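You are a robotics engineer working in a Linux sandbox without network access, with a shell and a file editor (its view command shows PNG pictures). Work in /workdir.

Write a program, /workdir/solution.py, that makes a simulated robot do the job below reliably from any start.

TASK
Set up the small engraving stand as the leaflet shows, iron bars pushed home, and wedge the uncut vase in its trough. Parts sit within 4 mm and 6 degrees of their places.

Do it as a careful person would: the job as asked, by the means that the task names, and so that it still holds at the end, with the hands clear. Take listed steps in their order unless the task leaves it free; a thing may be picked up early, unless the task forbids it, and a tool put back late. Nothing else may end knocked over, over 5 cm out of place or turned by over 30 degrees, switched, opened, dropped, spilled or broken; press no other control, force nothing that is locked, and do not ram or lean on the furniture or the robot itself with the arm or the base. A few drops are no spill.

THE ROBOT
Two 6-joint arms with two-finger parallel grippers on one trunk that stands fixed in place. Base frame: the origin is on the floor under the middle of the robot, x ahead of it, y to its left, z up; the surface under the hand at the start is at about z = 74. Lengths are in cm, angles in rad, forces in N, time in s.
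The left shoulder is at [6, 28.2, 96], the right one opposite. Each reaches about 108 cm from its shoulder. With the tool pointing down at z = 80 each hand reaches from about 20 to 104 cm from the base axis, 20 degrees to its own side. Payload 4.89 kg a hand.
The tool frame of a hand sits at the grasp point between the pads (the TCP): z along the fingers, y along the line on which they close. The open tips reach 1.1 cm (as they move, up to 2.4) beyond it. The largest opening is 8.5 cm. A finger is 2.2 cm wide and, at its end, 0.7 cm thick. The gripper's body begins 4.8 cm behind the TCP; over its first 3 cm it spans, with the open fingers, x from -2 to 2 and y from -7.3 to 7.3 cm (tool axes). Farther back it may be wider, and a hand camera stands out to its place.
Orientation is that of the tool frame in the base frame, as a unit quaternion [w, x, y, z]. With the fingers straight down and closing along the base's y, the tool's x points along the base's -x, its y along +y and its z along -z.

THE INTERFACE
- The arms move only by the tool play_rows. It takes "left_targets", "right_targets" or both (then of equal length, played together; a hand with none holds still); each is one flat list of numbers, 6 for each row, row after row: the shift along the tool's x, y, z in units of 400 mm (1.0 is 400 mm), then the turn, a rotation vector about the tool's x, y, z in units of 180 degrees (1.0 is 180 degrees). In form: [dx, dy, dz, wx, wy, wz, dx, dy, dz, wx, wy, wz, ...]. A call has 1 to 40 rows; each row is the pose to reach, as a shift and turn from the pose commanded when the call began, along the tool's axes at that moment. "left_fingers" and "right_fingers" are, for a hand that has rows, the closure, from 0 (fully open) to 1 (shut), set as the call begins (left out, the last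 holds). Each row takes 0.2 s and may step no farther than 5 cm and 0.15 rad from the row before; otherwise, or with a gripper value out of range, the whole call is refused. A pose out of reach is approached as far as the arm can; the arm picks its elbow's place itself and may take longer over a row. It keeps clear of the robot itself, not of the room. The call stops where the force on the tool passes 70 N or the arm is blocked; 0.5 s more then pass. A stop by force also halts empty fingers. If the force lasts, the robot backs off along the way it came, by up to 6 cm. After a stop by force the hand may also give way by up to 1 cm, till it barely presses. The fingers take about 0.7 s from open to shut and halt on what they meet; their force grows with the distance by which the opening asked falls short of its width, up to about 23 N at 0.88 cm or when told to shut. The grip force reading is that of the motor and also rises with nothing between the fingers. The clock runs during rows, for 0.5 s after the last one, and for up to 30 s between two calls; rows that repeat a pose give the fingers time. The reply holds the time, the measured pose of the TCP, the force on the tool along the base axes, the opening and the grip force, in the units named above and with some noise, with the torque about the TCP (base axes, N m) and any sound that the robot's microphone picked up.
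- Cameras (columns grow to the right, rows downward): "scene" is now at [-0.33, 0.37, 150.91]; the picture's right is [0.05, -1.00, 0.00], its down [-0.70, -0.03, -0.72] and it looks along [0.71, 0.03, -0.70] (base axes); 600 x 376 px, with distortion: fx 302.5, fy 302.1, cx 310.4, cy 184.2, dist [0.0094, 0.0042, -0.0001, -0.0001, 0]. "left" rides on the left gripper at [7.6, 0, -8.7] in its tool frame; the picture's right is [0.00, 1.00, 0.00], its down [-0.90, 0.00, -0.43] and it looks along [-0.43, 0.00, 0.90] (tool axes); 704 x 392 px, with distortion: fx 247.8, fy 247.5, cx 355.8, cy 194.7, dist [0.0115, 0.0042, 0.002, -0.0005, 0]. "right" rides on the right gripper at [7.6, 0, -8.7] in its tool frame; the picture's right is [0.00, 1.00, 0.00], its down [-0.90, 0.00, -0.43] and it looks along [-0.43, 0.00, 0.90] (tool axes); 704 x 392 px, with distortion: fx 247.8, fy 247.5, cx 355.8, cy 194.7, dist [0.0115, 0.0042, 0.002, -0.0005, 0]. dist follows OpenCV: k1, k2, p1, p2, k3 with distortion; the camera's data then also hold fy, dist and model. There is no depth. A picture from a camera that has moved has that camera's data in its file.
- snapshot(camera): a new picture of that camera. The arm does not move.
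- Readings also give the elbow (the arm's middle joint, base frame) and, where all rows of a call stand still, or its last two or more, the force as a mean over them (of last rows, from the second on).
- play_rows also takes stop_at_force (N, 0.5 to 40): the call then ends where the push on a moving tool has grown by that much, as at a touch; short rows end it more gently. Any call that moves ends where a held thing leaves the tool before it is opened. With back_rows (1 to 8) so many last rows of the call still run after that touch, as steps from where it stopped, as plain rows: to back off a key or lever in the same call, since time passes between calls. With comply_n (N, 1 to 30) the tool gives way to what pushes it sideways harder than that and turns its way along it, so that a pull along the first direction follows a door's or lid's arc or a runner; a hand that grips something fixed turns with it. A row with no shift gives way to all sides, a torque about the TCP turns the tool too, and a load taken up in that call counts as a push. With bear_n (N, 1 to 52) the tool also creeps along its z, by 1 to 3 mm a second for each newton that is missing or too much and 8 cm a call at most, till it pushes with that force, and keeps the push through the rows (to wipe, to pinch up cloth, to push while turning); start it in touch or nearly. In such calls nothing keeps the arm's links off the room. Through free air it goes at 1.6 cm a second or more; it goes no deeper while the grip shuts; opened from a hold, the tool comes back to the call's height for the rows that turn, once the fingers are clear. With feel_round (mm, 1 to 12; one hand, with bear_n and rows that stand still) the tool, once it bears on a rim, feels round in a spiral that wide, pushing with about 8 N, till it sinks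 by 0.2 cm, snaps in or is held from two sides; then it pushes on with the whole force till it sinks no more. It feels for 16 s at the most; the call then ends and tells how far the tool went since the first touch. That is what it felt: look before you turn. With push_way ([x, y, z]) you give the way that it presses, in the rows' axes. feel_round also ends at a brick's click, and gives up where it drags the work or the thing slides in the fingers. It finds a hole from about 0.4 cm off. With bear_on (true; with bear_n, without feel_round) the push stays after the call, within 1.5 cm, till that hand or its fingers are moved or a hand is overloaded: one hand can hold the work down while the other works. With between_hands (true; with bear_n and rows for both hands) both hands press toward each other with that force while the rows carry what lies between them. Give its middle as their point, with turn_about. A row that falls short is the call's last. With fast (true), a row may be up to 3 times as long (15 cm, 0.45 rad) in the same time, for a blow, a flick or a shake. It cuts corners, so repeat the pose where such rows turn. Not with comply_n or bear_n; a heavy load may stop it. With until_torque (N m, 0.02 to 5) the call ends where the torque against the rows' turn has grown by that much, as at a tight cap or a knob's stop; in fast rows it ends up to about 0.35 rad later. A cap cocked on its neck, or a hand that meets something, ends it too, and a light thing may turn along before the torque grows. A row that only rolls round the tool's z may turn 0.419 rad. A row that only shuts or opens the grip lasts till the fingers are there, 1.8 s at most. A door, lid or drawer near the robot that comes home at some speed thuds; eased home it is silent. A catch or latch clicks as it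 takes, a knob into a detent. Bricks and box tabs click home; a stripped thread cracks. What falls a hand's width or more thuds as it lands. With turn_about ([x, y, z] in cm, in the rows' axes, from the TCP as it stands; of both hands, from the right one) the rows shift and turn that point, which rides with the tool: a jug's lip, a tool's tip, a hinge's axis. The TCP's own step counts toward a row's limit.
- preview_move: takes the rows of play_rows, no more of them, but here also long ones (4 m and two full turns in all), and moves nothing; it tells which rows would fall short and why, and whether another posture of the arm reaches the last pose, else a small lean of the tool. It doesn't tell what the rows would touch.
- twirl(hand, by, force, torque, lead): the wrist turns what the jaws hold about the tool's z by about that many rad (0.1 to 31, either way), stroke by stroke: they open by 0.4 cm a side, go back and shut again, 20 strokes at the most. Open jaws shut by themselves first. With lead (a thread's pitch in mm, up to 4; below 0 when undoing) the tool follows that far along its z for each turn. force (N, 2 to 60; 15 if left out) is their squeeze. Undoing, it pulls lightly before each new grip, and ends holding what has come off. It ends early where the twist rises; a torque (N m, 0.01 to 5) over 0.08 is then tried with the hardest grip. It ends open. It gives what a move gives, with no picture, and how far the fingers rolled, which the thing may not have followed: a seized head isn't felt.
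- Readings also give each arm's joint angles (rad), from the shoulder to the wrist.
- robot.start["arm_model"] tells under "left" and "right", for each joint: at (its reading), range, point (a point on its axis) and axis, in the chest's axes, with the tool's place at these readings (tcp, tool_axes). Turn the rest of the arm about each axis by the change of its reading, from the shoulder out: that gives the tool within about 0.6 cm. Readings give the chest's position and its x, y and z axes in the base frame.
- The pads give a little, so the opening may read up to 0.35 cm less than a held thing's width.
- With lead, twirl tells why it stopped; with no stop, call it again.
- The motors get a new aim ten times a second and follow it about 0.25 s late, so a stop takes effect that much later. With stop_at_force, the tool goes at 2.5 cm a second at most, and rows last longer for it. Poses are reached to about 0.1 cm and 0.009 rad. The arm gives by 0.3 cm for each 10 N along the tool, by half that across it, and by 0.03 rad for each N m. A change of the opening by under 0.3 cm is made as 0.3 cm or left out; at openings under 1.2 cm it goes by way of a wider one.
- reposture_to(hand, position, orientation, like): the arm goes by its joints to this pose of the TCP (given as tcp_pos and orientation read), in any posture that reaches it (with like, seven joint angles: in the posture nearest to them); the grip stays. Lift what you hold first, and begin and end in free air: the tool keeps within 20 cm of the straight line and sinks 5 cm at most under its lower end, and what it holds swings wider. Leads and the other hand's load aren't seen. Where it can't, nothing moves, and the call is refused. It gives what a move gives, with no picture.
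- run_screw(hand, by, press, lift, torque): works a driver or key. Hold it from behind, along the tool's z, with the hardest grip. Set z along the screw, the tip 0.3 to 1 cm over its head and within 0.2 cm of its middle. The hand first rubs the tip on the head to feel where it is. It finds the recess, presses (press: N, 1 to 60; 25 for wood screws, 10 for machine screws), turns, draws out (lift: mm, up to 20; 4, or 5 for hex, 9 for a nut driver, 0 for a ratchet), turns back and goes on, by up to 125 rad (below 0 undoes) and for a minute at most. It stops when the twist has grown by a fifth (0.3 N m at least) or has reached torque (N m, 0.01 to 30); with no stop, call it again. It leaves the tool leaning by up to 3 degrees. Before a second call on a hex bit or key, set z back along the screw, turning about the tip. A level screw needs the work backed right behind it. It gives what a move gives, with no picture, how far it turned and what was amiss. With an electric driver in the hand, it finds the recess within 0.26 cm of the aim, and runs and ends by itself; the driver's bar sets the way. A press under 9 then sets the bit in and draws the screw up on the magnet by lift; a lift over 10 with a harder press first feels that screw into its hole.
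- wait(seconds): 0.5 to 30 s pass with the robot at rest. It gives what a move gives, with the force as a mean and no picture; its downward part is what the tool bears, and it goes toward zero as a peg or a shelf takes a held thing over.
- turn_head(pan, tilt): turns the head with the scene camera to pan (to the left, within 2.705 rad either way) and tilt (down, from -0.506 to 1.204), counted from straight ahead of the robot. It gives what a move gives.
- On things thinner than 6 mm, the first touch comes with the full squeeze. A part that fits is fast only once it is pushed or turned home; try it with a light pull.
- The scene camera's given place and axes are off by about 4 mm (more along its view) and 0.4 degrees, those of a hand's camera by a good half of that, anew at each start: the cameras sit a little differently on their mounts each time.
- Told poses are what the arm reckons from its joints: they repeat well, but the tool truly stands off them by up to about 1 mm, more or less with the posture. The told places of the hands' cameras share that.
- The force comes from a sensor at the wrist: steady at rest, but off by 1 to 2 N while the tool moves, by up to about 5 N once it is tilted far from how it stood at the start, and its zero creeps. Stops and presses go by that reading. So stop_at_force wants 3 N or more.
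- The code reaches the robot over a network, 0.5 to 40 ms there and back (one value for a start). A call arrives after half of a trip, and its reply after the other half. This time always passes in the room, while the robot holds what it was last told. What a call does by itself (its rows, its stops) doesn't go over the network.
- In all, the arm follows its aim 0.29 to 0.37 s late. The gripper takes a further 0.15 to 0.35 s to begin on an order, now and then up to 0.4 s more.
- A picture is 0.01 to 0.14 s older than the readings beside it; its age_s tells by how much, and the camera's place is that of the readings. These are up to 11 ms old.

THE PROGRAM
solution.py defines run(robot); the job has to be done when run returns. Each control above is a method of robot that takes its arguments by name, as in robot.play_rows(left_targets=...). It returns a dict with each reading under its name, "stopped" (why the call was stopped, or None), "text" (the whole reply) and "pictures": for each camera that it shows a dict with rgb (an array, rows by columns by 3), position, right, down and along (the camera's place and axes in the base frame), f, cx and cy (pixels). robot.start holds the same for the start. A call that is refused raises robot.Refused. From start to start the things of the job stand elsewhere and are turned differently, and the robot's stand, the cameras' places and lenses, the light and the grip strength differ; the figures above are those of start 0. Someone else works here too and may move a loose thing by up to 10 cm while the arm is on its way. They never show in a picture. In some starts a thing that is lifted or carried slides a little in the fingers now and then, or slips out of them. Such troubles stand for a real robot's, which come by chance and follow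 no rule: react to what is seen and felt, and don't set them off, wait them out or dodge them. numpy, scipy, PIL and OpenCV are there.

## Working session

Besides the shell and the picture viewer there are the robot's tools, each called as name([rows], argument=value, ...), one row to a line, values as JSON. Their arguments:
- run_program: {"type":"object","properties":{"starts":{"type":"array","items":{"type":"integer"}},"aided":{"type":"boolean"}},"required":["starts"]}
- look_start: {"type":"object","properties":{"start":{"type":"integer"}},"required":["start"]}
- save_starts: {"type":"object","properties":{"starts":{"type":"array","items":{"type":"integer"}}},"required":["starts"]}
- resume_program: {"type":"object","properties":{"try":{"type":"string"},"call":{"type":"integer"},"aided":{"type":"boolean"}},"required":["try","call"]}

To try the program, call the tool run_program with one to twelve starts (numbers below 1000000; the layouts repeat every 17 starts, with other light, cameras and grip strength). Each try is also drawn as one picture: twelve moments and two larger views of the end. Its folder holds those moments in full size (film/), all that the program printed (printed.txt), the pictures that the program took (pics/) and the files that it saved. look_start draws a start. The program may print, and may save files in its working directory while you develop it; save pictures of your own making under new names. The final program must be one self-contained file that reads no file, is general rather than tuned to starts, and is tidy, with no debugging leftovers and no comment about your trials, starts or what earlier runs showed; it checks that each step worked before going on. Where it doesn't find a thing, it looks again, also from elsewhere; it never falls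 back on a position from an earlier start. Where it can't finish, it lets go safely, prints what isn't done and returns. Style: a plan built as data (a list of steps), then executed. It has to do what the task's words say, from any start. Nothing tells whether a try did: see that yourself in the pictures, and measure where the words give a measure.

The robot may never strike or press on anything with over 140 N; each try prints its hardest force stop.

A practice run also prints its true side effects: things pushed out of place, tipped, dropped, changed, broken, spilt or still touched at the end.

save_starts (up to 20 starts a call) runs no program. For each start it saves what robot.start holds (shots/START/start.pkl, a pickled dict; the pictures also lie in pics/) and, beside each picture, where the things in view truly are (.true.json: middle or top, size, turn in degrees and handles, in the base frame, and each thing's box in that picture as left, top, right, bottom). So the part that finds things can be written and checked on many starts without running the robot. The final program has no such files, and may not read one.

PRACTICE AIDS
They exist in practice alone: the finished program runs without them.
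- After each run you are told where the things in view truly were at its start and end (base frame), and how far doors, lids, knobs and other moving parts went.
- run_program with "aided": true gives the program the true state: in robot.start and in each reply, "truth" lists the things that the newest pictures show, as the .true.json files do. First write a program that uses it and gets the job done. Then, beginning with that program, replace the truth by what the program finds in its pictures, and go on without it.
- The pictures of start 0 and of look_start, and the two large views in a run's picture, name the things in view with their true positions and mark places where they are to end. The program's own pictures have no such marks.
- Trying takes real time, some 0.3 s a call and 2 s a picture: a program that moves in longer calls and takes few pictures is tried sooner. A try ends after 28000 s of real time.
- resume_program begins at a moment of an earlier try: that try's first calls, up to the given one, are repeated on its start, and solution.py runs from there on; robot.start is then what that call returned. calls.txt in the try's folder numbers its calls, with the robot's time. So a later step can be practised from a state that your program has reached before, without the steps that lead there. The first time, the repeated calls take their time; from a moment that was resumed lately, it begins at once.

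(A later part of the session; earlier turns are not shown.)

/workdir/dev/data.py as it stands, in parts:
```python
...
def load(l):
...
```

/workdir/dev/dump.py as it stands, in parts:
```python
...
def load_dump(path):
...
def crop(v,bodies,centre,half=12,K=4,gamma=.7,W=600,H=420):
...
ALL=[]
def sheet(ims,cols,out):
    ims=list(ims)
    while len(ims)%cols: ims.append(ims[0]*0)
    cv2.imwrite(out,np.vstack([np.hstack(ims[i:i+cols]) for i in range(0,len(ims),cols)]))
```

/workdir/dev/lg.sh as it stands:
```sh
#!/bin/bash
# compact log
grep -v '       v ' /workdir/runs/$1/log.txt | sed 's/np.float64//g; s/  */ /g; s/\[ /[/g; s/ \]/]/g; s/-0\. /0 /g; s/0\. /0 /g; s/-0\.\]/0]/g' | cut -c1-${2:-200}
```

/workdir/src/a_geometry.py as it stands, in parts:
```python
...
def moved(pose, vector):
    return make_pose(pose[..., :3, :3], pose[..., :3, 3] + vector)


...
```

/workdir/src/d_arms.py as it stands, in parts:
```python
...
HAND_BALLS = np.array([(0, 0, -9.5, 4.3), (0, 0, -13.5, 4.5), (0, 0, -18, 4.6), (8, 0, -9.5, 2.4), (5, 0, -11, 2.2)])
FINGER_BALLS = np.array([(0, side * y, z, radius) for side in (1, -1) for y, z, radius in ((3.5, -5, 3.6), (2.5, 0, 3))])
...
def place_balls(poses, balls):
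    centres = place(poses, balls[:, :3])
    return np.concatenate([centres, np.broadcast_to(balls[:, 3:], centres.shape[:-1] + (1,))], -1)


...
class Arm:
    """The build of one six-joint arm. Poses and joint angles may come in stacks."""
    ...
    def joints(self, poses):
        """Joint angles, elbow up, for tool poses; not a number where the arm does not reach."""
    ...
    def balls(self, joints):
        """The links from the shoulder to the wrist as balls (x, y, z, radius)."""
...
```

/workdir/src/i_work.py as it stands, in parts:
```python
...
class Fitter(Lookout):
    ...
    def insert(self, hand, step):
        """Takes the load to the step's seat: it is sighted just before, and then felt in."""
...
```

```bash
cd /workdir && awk '$2>664 && $2<690' runs/015_start44/calls.txt; cat > /tmp/a.py <<'EOF'
import sys;sys.path.insert(0,'/workdir/dev')
import dump;from dump import *
D,V,B=load_dump('runs/015_start44/d074_sight.pkl'); C=B[0].position; dump.ALL[:]=B
for h in D['hands']: print(h[0],h[1][:3,3]-C,h[1][:3,2],h[1][:3,0])
P,T,_=load(10); A={h:Arm(h,P[0][3]) for h in('left','right')}
L,R=D['hands'][0][1],D['hands'][1][1]
def bulk(h,T): return np.r_[A[h].balls(A[h].joints(T)),place_balls(T,HAND_BALLS),place_balls(T,FINGER_BALLS)]
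for dz in (0,-2,-4,-7):
    a,b=bulk('left',L),bulk('right',moved(R,dz*Z)); d=np.linalg.norm(a[:,None,:3]-b[None,:,:3],axis=2)-a[:,None,3]-b[None,:,3]
    print(dz,d.min().round(1),np.unravel_index(d.argmin(),d.shape))
vase=[b for b in B if b.kind=='vase'][0]
sheet([crop(v,[vase],vase.position,24,W=1200,H=600) for v in V],1,'/tmp/a.png')
EOF
OMP_NUM_THREADS=1 python /tmp/a.py
```

```text
266 665.0 s play_rows
267 669.0 s play_rows
268 669.0 s snapshot
269 669.0 s snapshot
270 670.5 s play_rows
271 676.0 s play_rows
272 676.9 s play_rows
273 679.6 s play_rows
274 679.6 s snapshot
275 679.7 s snapshot
276 681.2 s play_rows
277 686.7 s play_rows
278 687.6 s play_rows
left [-15.34  -6.82  35.76] [ 0.63 -0.17 -0.76] [-0.42  0.75 -0.51]
right [ 0.03  1.69 27.51] [ 0.   -0.04 -1.  ] [-0.01  1.   -0.04]
0 3.1 (np.int64(23), np.int64(15))
-2 1.5 (np.int64(23), np.int64(15))
-4 0.1 (np.int64(23), np.int64(15))
-7 -1.7 (np.int64(23), np.int64(15))
```

```bash
cd /workdir && for s in 34 37 38 46 47 36 39 41 43 44 42; do echo "== $s"; bash dev/lg.sh 015_start$s 130 | grep -A2 "   push\| push " | grep -v "^--" | sed 's/\[[0-9]* [0-9]*|[0-9]*\] //' | paste - - - | awk '{print}' | sed 's/\t/ | /g; s/in place [a-z]* bar//; s/shown bar//; s/\(of [0-9.]*\) \[\([^ ]*\)[^]]*\]/\1 F\2/' | cut -c1-150; done
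```

```text
== 34
push left bar False pushed 4.07 of 3.68 F-3.4 |  [-4.3 -0.08 0.06] [0.2 -0.1 0.1] |  0.67 0.38 err[-0.67 0 0.05]
push left bar False pushed 4.28 of 3.68 F-2.9 |  [-4.04 -0.07 0.04] [0 0.1 0.3] |  0.66 0.41 err[-0.41 0.01 0.03]
push right bar False pushed 4.16 of 3.76 F-1.7 |  [-0.19 -0.03 0.08] [-0.3 0.7 0.2] |  0.67 0.28 err[-0.31 0.03 0.03]
push left bar False pushed 0.90 of 0.57 F-3. |  [-0.27 -0.1 0.09] [-0.4 0.5 0.9] |  0.68 0.40 err[0.26 -0.02 0.08]
push left bar False pushed 1.19 of 0.57 F-3.2 |  [-4.08 -0.16 0.1] [0.3 0.2 0.9] |  0.68 0.38 err[-3.55 -0.09 0.09]
push right bar False pushed 0.64 of 0.25 F-2.2 |  [-0.04 0.03 -0.04] [0 -0.1 -0.6] |  0.65 0.44 err[-0.16 0.1 -0.08]
push left bar False pushed 0.79 of 0.41 F-3. |  [-4.85 0.05 0.03] [0 0.2 -0.2] |  0.57 0.27 err[-4.42 0.13 0.02]
push right bar False pushed 1.24 of 0.92 F-2.1 |  [-0.14 0.09 0.03] [0.3 0 -0.6] |  0.61 0.40 err[-0.26 0.15 -0.02]
== 37
push left bar False pushed 4.06 of 3.69 F-1.6 |  [-5. -0.11 0.07] [-0.2 0.2 0.1] |  0.65 0.30 err[-1.34 -0.09 0.03]
push left bar False pushed 4.27 of 3.69 F-2.2 |  [-4.05 -0.1 0.09] [-0.2 -0.1 0.1] |  0.67 0.27 err[-0.4 -0.08 0.05]
push right bar False pushed 4.21 of 3.83 F-1.2 |  [-4.74 -0.05 0.09] [-0.1 0.1 0.] |  0.59 0.21 err[-1.02 -0.03 0.07]
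push left bar False pushed 0.63 of 0.31 F-3.1 |  [-6.46 0.09 0.06] [0 0.1 -0.1] |  0.49 0.25 err[-6.21 0.12 0.02]
push right bar False pushed 0.77 of 0.45 F-1.6 |  [-0.03 0.01 -0.02] [-0.1 -0.3 0.1] |  0.55 0.40 err[-0.21 0.04 -0.04]
push left bar False pushed 3.58 of 3.19 F-2.8 |  [-0.1 0.03 0] [-0.4 0.3 -0.3] |  0.61 0.37 err[-0.25 0.06 -0.04]
== 38
push left bar False pushed 3.97 of 3.59 F-2.2 |  [-0.1 -0.05 0.] [-0.1 0.2 0.7] |  0.76 0.43 err[-0.12 -0.1 -0.04]
push right bar False pushed 4.06 of 3.76 F-1.9 |  [-0.14 -0.03 0.08] [-0.1 0.5 0.4] |  0.77 0.40 err[-0.16 -0.08 0.05]
push right bar False pushed 0.77 of 0.38 F-0.7 |  [-4.56 0.08 0.05] [-0.1 0.5 -0.5] |  0.59 0.26 err[-4.18 0.03 0.03]
push right bar False pushed 1.03 of 0.38 F-1.4 |  [-0.11 0.04 0.05] [-0.4 0 -0.3] |  0.62 0.38 err[-0.13 0 0.03]
push right bar False pushed 1.07 of 0.71 F-1.5 |  [-4.81 0.07 0.06] [0 0 -0.3] |  0.57 0.27 err[-4.13 0.03 0.04]
== 46
push left bar False pushed 4.07 of 3.72 F-2.1 |  [-0.11 -0.07 0.02] [-0.3 0.4 0.4] |  0.74 0.40 err[-0.23 -0.03 -0.03]
push right bar False pushed 4.19 of 3.81 F-3.6 |  [-4.21 -0.07 0.13] [-0.2 0.2 0] |  0.63 0.23 err[-0.5 -0.03 0.09]
push right bar False pushed 4.40 of 3.81 F-3.8 |  [-6.47 -0.09 0.13] [0 0 -0.2] |  0.57 0.19 err[-2.76 -0.05 0.09]
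push right bar False pushed 0.77 of 0.43 F-2.8 |  [-0.14 0.01 -0.01] [0 -0.4 0.] |  0.58 0.42 err[-0.23 0.05 -0.05]
push right bar False pushed 0.73 of 0.40 F-3.9 |  [-0.21 0.03 0.05] [-0.1 0.3 -0.3] |  0.58 0.37 err[0.1 -0.03 0.01]
== 47
push left bar False pushed 3.95 of 3.55 F-2.2 |  [-4.11 0.04 -0.04] [-0.3 -0.2 -0.2] |  0.63 0.35 err[-0.64 -0.17 -0.09]
push left bar False pushed 4.23 of 3.55 F-2.3 |  [-6.12 0.01 -0.06] [0.1 -0.1 -0.1] |  0.56 0.31 err[-2.65 -0.2 -0.11]
push right bar False pushed 4.13 of 3.79 F-2.2 |  [-5.01 -0.01 0.04] [-0.1 0.1 0.1] |  0.61 0.30 err[-1.23 -0.21 0]
push right bar False pushed 4.40 of 3.79 F-2. |  [-6.58 -0.02 0.06] [0 0.1 0.] |  0.54 0.27 err[-2.8 -0.22 0.02]
push right bar False pushed 1.87 of 1.53 F-3. |  [-6.92 -0.06 0.02] [0.2 -0.1 -0.4] |  0.57 0.26 err[-5.64 -0.15 -0.03]
== 36
push left bar False pushed 3.96 of 3.66 F-2.7 |  [-0.09 -0.07 0.04] [-0.4 0.4 0.] |  0.70 0.40 err[-0.27 0.15 0.03]
push right bar False pushed 4.10 of 3.76 F-3.5 |  [-0.16 -0.04 0.06] [-0.2 0.4 0.2] |  0.65 0.36 err[-0.35 0.09 0.03]
push right bar False pushed 0.60 of 0.36 F-2.5 |  [-0.12 -0.05 0.03] [-0.2 0.3 -0.1] |  0.72 0.38 err[0.18 0.08 0.]
== 39
push left bar False pushed 4.09 of 3.70 F-3.2 |  [-0.19 -0.07 0.05] [0.3 0.3 0.5] |  0.75 0.46 err[-0.28 -0.03 0.05]
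push right bar False pushed 4.36 of 4.04 F-2.6 |  [-0.19 -0.02 0.07] [0 0.7 0.2] |  0.73 0.34 err[-0.25 0 0.05]
== 41
push left bar False pushed 4.18 of 3.83 F-2.5 |  [-0.08 -0.05 0.01] [-0.1 0.2 0.8] |  0.74 0.45 err[-0.2 -0.02 -0.02]
push right bar False pushed 4.09 of 3.75 F-2. |  [-0.18 -0.07 0.11] [0.3 0.3 0.2] |  0.69 0.36 err[-0.3 0.03 0.06]
push right bar False pushed 0.74 of 0.40 F-2.8 |  [-0.08 0 0.01] [0 0 -0.2] |  0.79 0.39 err[-0.1 -0.1 -0.03]
== 43
push left bar False pushed 4.06 of 3.71 F-1.7 |  [-0.17 0.05 0.08] [-0.1 0.5 -0.5] |  0.65 0.25 err[-0.24 -0.07 0.06]
push right bar False pushed 4.10 of 3.74 F-2.5 |  [-0.23 -0.06 0.1] [-0.5 0.8 0.3] |  0.69 0.33 err[-0.27 0 0.05]
== 44
push left bar False pushed 4.29 of 3.92 F-1.9 |  [-0.11 -0.04 0.] [-0.1 0.3 0.2] |  0.76 0.50 err[-0.13 -0.06 -0.03]
push right bar False pushed 4.05 of 3.74 F-3.3 |  [-0.12 -0.05 0.04] [0 0.6 0.1] |  0.78 0.46 err[-0.16 0 0.02]
push left bar False pushed 1.22 of 0.93 F-2.4 |  [-0.21 -0.01 0.06] [0.2 0.5 0.4] |  0.76 0.48 err[-0.14 -0.04 0.03]
== 42
push left bar False pushed 4.15 of 3.78 F-1.7 |  [-0.17 -0.05 0.08] [0.3 0.1 0.4] |  0.70 0.45 err[-0.28 0.12 0.07]
push right bar False pushed 4.16 of 3.83 F-2.5 |  [-0.09 0.04 -0.01] [0 0.1 0.1] |  0.58 0.42 err[-0.2 0.15 -0.04]
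```

```bash
cd /workdir && for s in 38 39 41 47; do echo "== $s"; bash dev/lg.sh 015_start$s 130 | grep -B13 "bar is not to be seen" | grep -v carried | head -16; done
```

```text
== 38
[78 615|95] shown bar 0.76 0.43 err[-0.12 -0.1 -0.04]
[78 620|97] right bar left cost 5.1 from [42.6 8.5 74.6] tilt 1 -> 0 w 1.0 open 3.0 at [0 -0.5 -2.3]
[79 627|98] hover bar moved 0.08
[79 627|98] shown bar 0.78 0.48 err[0.07 0.02 -0.11]
[79 635|98] gripped gap 0.96 of 1.00 [-0.02 0.02 -0.03] [1. -0.6 1.4 0.07 0.14 0.01] False
[79 645|98] watch True [3.22 -18.85 8.8]
[81 645|98] sight 1 [-0.07 -0.09 0.13] [0.2 0.5 -0.2] ['err[0.07 -0.06 -0.03]']
[81 645|98] shown bar 0.57 0.28 err[-0.02 -0.09 0.09]
[81 645|98] sight 2.5 [-0.04 -0.06 0.13] [-0.5 0.7 0.2] ['err[0.07 -0.05 -0.02]']
[81 645|98] shown bar 0.57 0.28 err[0.01 -0.06 0.08]
[81 645|98] sight 5 [-0.08 -0.1 0.14] [-0.4 0.5 -0.2] ['err[0.07 -0.05 -0.02]']
[81 645|98] shown bar 0.57 0.28 err[-0.03 -0.1 0.1]
[81 645|98] TROUBLE Trouble('the bar is not to be seen in the fingers') 
== 39
[59 514|95] shown plank 0.89 0.55 err[-0.05 0.12 0.11]
[59 522|97] left bar left cost 5.1 from [54.1 41.5 74.6] tilt 2 -> 0 w 1.0 open 3.0 at [0 -0.5 -2.3]
[60 530|97] hover bar moved 0.20
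[60 530|97] shown bar 0.78 0.40 err[-0.08 -0.08 -0.12]
[60 538|97] gripped gap 0.95 of 1.00 [-0.02 0.04 0.02] [-0.6 -0.2 0 0.04 -0.11 -0.01] False
[60 550|97] watch True [-4.54 -24.99 11.83]
[62 550|97] sight 1 [-0.16 0.02 0.2] [0 -0.4 0.2] ['err[0.08 0.03 -0.01]']
[62 550|98] shown bar 0.56 0.23 err[-0.15 0.1 0.06]
[62 550|98] sight 2.5 [-0.16 0.02 0.2] [-0.1 -0.3 0.2] ['err[0.09 0.04 -0.01]']
[62 550|98] shown bar 0.56 0.23 err[-0.15 0.1 0.05]
[62 550|98] sight 5 [-0.17 0 0.21] [0 -0.5 0.] ['err[0.1 0.06 0]']
[62 550|98] shown bar 0.56 0.23 err[-0.16 0.08 0.07]
[62 550|98] TROUBLE Trouble('the bar is not to be seen in the fingers') 
== 41
[54 441|81] shown plank 0.91 0.58 err[0.05 0.16 0.07]
[54 449|83] left bar left cost 3.2 from [52.8 26.4 76.1] tilt 0 -> 0 w 1.0 open 3.0 at [0 -1. -2.3]
[55 454|83] hover bar moved 0.18
[55 454|83] shown bar 0.86 0.41 err[0.01 0.07 0.11]
[55 462|83] gripped gap 0.96 of 1.00 [-0.03 -0.05 -0.06] [0.5 0.3 0.5 -0.06 0.06 -0.01] False
[55 471|83] watch True [-4.56 -25.01 11.9]
[57 471|83] sight 1 [-0.06 -0.01 -0.1] [0.5 -0.1 0.2] ['err[0.1 0.04 -0.02]']
[57 471|83] shown bar 0.58 0.22 err[-0.09 0.04 -0.01]
[57 471|83] sight 2.5 [-0.08 -0.02 -0.09] [0.1 -0.2 0.1] ['err[0.11 0.05 -0.01]']
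[57 471|83] shown bar 0.58 0.21 err[-0.11 0.04 0]
[57 471|83] sight 5 [-0.08 -0.01 -0.09] [-0.2 -0.1 0.2] ['err[0.11 0.06 -0.01]']
[57 471|83] shown bar 0.58 0.22 err[-0.1 0.05 -0.01]
[57 471|83] TROUBLE Trouble('the bar is not to be seen in the fingers') 
== 47
[69 610|182] shown plank 0.89 0.59 err[0.02 0.08 0.06]
[69 618|211] left bar left cost 4.8 from [60.8 46.1 74.7] tilt 1 -> 0 w 1.0 open 3.0 at [0 -0.5 -2.3]
[70 651|211] hover bar moved 0.13
[70 651|211] shown bar 0.80 0.45 err[0.04 -0.01 -0.02]
[70 659|211] gripped gap 0.97 of 1.00 [-0.08 0.01 -0.03] [0.7 -0.3 0 0.05 0.05 0.] False
[70 669|212] watch True [-4.64 -24.94 11.75]
[72 669|212] sight 1 [-0.08 0.11 0.06] [0.3 0.2 0.1] ['err[0.08 -0.09 -0.03]']
[72 669|212] shown bar 0.57 0.27 err[-0.1 -0.01 0.07]
[72 669|212] sight 2.5 [-0.08 0.1 0.03] [-0.1 0.2 0.] ['err[0.11 -0.08 -0.02]']
[72 669|212] shown bar 0.57 0.27 err[-0.09 -0.02 0.04]
[72 669|212] sight 5 [-0.09 0.07 0.05] [0.2 0.1 -0.2] ['err[0.13 -0.06 -0.01]']
[72 669|212] shown bar 0.57 0.27 err[-0.1 -0.06 0.07]
[72 669|212] TROUBLE Trouble('the bar is not to be seen in the fingers') 
--
[119 979|250] survey 15 base [66.51 4.89 73.94] [('vase', 'err[-0.14 -0.16 -0.1]'), ('wedge', 'err[0.03 0 0.]'), ('cleat', 'err[-0
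[119 979|279] right bar left cost 4.9 from [57.6 51. 74.6] tilt 2 -> 0 w 1.0 open 3.0 at [0 -0.5 -2.3]
```

```bash
cd /workdir && for s in 44 34 46 41 36 38; do echo "== $s"; bash dev/lg.sh 015_start$s 130 | grep -A1 "in place [a-z]* bar\|   push\| push \|insert [vwc]\|insert .* bar" | grep -v "^--" | awk '/in place .* bar/{p=$1" "$5" off "$7; getline; e=$0; sub(/.*err\[/,"",e); split(e,a," "); printf "%s e%s; ",p,a[1]; next} /push/{printf "PUSH-%s; ",$4; next} /insert/{if(last!=$4){printf "INS-%s; ",$4}; last=$4}' | sed 's/\[//g' | fold -w 200; echo; done
```

```text
== 44
INS-left; 59 left off -3.92 e-0.04; PUSH-left; 60 left off -0.11 e-0.13; INS-right; 65 right off -3.74 e0.03; PUSH-right; 66 right off -0.12 e-0.16; INS-cleat; INS-vase; 99 right off 0.09 e0.06; 99 le
ft off -0.93 e0.04; PUSH-left; 100 left off -0.21 e-0.14; INS-wedge; 125 right off 0.14 e0.1; 125 left off 0.03 e0.1; 
== 34
INS-left; 78 left off -3.68 e-0.05; PUSH-left; 79 left off -4.3 e-0.67; PUSH-left; 80 left off -4.04 e-0.41; 95 left off 0.07 e0; INS-right; 100 right off -3.76 e-0.08; PUSH-right; 101 right off -0.19
 e-0.31; INS-cleat; INS-vase; 138 right off -0.19 e0; 138 left off -0.57 e-0.04; PUSH-left; 139 left off -0.27 e0.26; PUSH-left; 140 left off -4.08 e-3.55; 155 right off -0.25 e-0.07; 155 left off 0.0
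7 e0; PUSH-right; 156 right off -0.04 e-0.16; 171 right off 0.1 e-0.01; 171 left off -0.41 e0.02; PUSH-left; 172 left off -4.85 e-4.42; 187 right off -0.92 e-0.03; 187 left off 0.05 e-0.02; PUSH-right
; 188 right off -0.14 e-0.26; INS-wedge; 213 right off -0.24 e-0.06; 213 left off 0.02 e-0.05; 
== 46
INS-left; 62 left off -3.72 e-0.04; PUSH-left; 63 left off -0.11 e-0.23; INS-right; 68 right off -3.81 e-0.1; PUSH-right; 69 right off -4.21 e-0.5; PUSH-right; 70 right off -6.47 e-2.76; 85 left off 0
.09 e-0.03; 85 right off 0.09 e0; INS-cleat; INS-vase; 118 right off -0.43 e-0.02; 118 left off 0.1 e-0.02; PUSH-right; 119 right off -0.14 e-0.23; 147 right off 0.05 e-0.04; 147 left off 0.11 e-0.01;
 INS-wedge; 172 right off -0.4 e-0.09; 172 left off 0.1 e-0.02; PUSH-right; 173 right off -0.21 e0.1; 188 right off 0.06 e-0.03; 188 left off 0.1 e-0.02; 
== 41
INS-left; 77 left off -3.83 e-0.34; PUSH-left; 78 left off -0.08 e-0.2; INS-right; 83 right off -3.75 e-0.06; PUSH-right; 84 right off -0.18 e-0.3; INS-cleat; INS-vase; 117 right off -0.4 e-0.02; 117 
left off 0.09 e-0.03; PUSH-right; 118 right off -0.08 e-0.1; 146 right off 0.06 e0.05; 146 left off 0.09 e-0.02; INS-wedge; 
== 36
INS-left; 63 left off -3.66 e-0.04; PUSH-left; 64 left off -0.09 e-0.27; INS-right; 69 right off -3.76 e-0.05; PUSH-right; 70 right off -0.16 e-0.35; 86 right off 0.06 e-0.13; 86 left off 0.09 e-0.09;
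 INS-cleat; INS-vase; 127 right off -0.36 e-0.05; 127 left off 0.12 e-0.06; PUSH-right; 128 right off -0.12 e0.18; INS-wedge; 159 right off 0.12 e-0.08; 159 left off 0.14 e-0.04; 
== 38
INS-left; 77 left off -3.59 e0.09; PUSH-left; 78 left off -0.1 e-0.12; 96 left off 0.06 e0.04; INS-right; 101 right off -3.76 e0.02; PUSH-right; 102 right off -0.14 e-0.16; INS-cleat; INS-vase; 139 ri
ght off -0.38 e0; 139 left off 0.04 e0.02; PUSH-right; 140 right off -4.56 e-4.18; PUSH-right; 141 right off -0.11 e-0.13; 162 right off -0.71 e-0.03; 162 left off 0.03 e0.01; PUSH-right; 163 right of
f -4.81 e-4.13; 178 left off 0.05 e0.03; 178 right off 0.1 e0.08; INS-wedge; 203 right off 0.08 e0.06; 203 left off 0.04 e0.02; 
```

```bash
cd /workdir && cat > dev/bars.py <<'EOF'
import sys,glob,pickle,numpy as np
for run in sorted(glob.glob(f'/workdir/runs/{sys.argv[1]}_start*')):
    last={};out=[];prev={}
    for f in sorted(glob.glob(run+'/d*.pkl')):
        D=pickle.load(open(f,'rb')); C=np.round(D['bodies'][0][1][:3,3]*2)/2
        held=[D['bodies'][h[4]][0] for h in D['hands'] if h[4]]
        seated=[b[0] for b in D['bodies'] if b[2]=='seated']
        tag=f.split('/')[-1][1:-4]+':'+(held[0] if held else seated[-1] if seated and 'seated' in f else '')
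        for t in D['truth'] or []:
            p=np.array(t['centre'])-C
            if t['name']=='iron bar' and abs(p[2]-14.8)<.3 and abs(abs(p[1])-8.5)<.5 and p[0]>-4:
                s='L' if p[1]>0 else 'R'
                if s not in last or abs(last[s]-p[0])>.15: out.append('%s %.1f (%s>%s)'%(s,p[0],prev.get(s,''),tag) if s in last and p[0]<last[s] else '%s %.1f'%(s,p[0]))
                last[s]=p[0];prev[s]=tag
    print(run[-2:],'; '.join(out))
EOF
python dev/bars.py 015
```

```text
34 L -2.0; L -2.6 (098_sight:bar>100_seated:plank); R -2.0; R -2.3 (106_sight:cleat>108_sight:cleat); L -2.0; R -2.0; L -2.5 (155_survey:>156_pushed:); R -3.0 (171_survey:>172_pushed:); L -2.0; R -2.0; R -2.3 (191_sight:vase>193_seated:bar)
36 L -2.0; R -2.0; R -2.5 (091_sight:cleat>093_sight:cleat); R -2.0
37 L -2.0; L -2.4 (148_sight:bar>150_seated:plank); R -2.0; R -2.5 (166_survey:>167_pushed:); L -2.1; R -2.0
38 L -2.0; R -2.0; R -2.4 (105_sight:cleat>107_sight:cleat); R -2.0; R -2.7 (144_sight:vase>146_seated:bar); R -2.0
39 L -2.0; R -2.0
41 L -2.0; R -2.0; R -2.5 (087_sight:cleat>089_seated:bar); R -2.1
42 L -2.0; R -2.0
43 L -2.0; R -2.0
44 L -2.0; L -3.0 (063_sight:bar>065_seated:bar); R -2.0; L -2.1
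45 L -2.0
46 L -2.0; R -2.0; R -2.5 (088_sight:cleat>090_seated:bar); R -2.0; R -2.4 (150_sight:vase>152_seated:bar); R -2.0
47 L -2.0; R -2.0; R -3.3 (178_sight:cleat>180_seated:bar); R -2.0; R -2.6 (243_sight:vase>245_seated:bar)
```

```bash
cd /workdir; ls; wc -l src/*.py; ls runs 2>/dev/null | tail -5
```

```text
dev
pics
runs
shots
solution.py
src
start0
   173 src/a_geometry.py
   186 src/b_shapes.py
   309 src/c_views.py
   143 src/d_arms.py
   204 src/e_finding.py
   209 src/f_planning.py
   108 src/g_rig.py
   213 src/h_job.py
   336 src/i_work.py
  1881 total
015_start43
015_start44
015_start45
015_start46
015_start47
```

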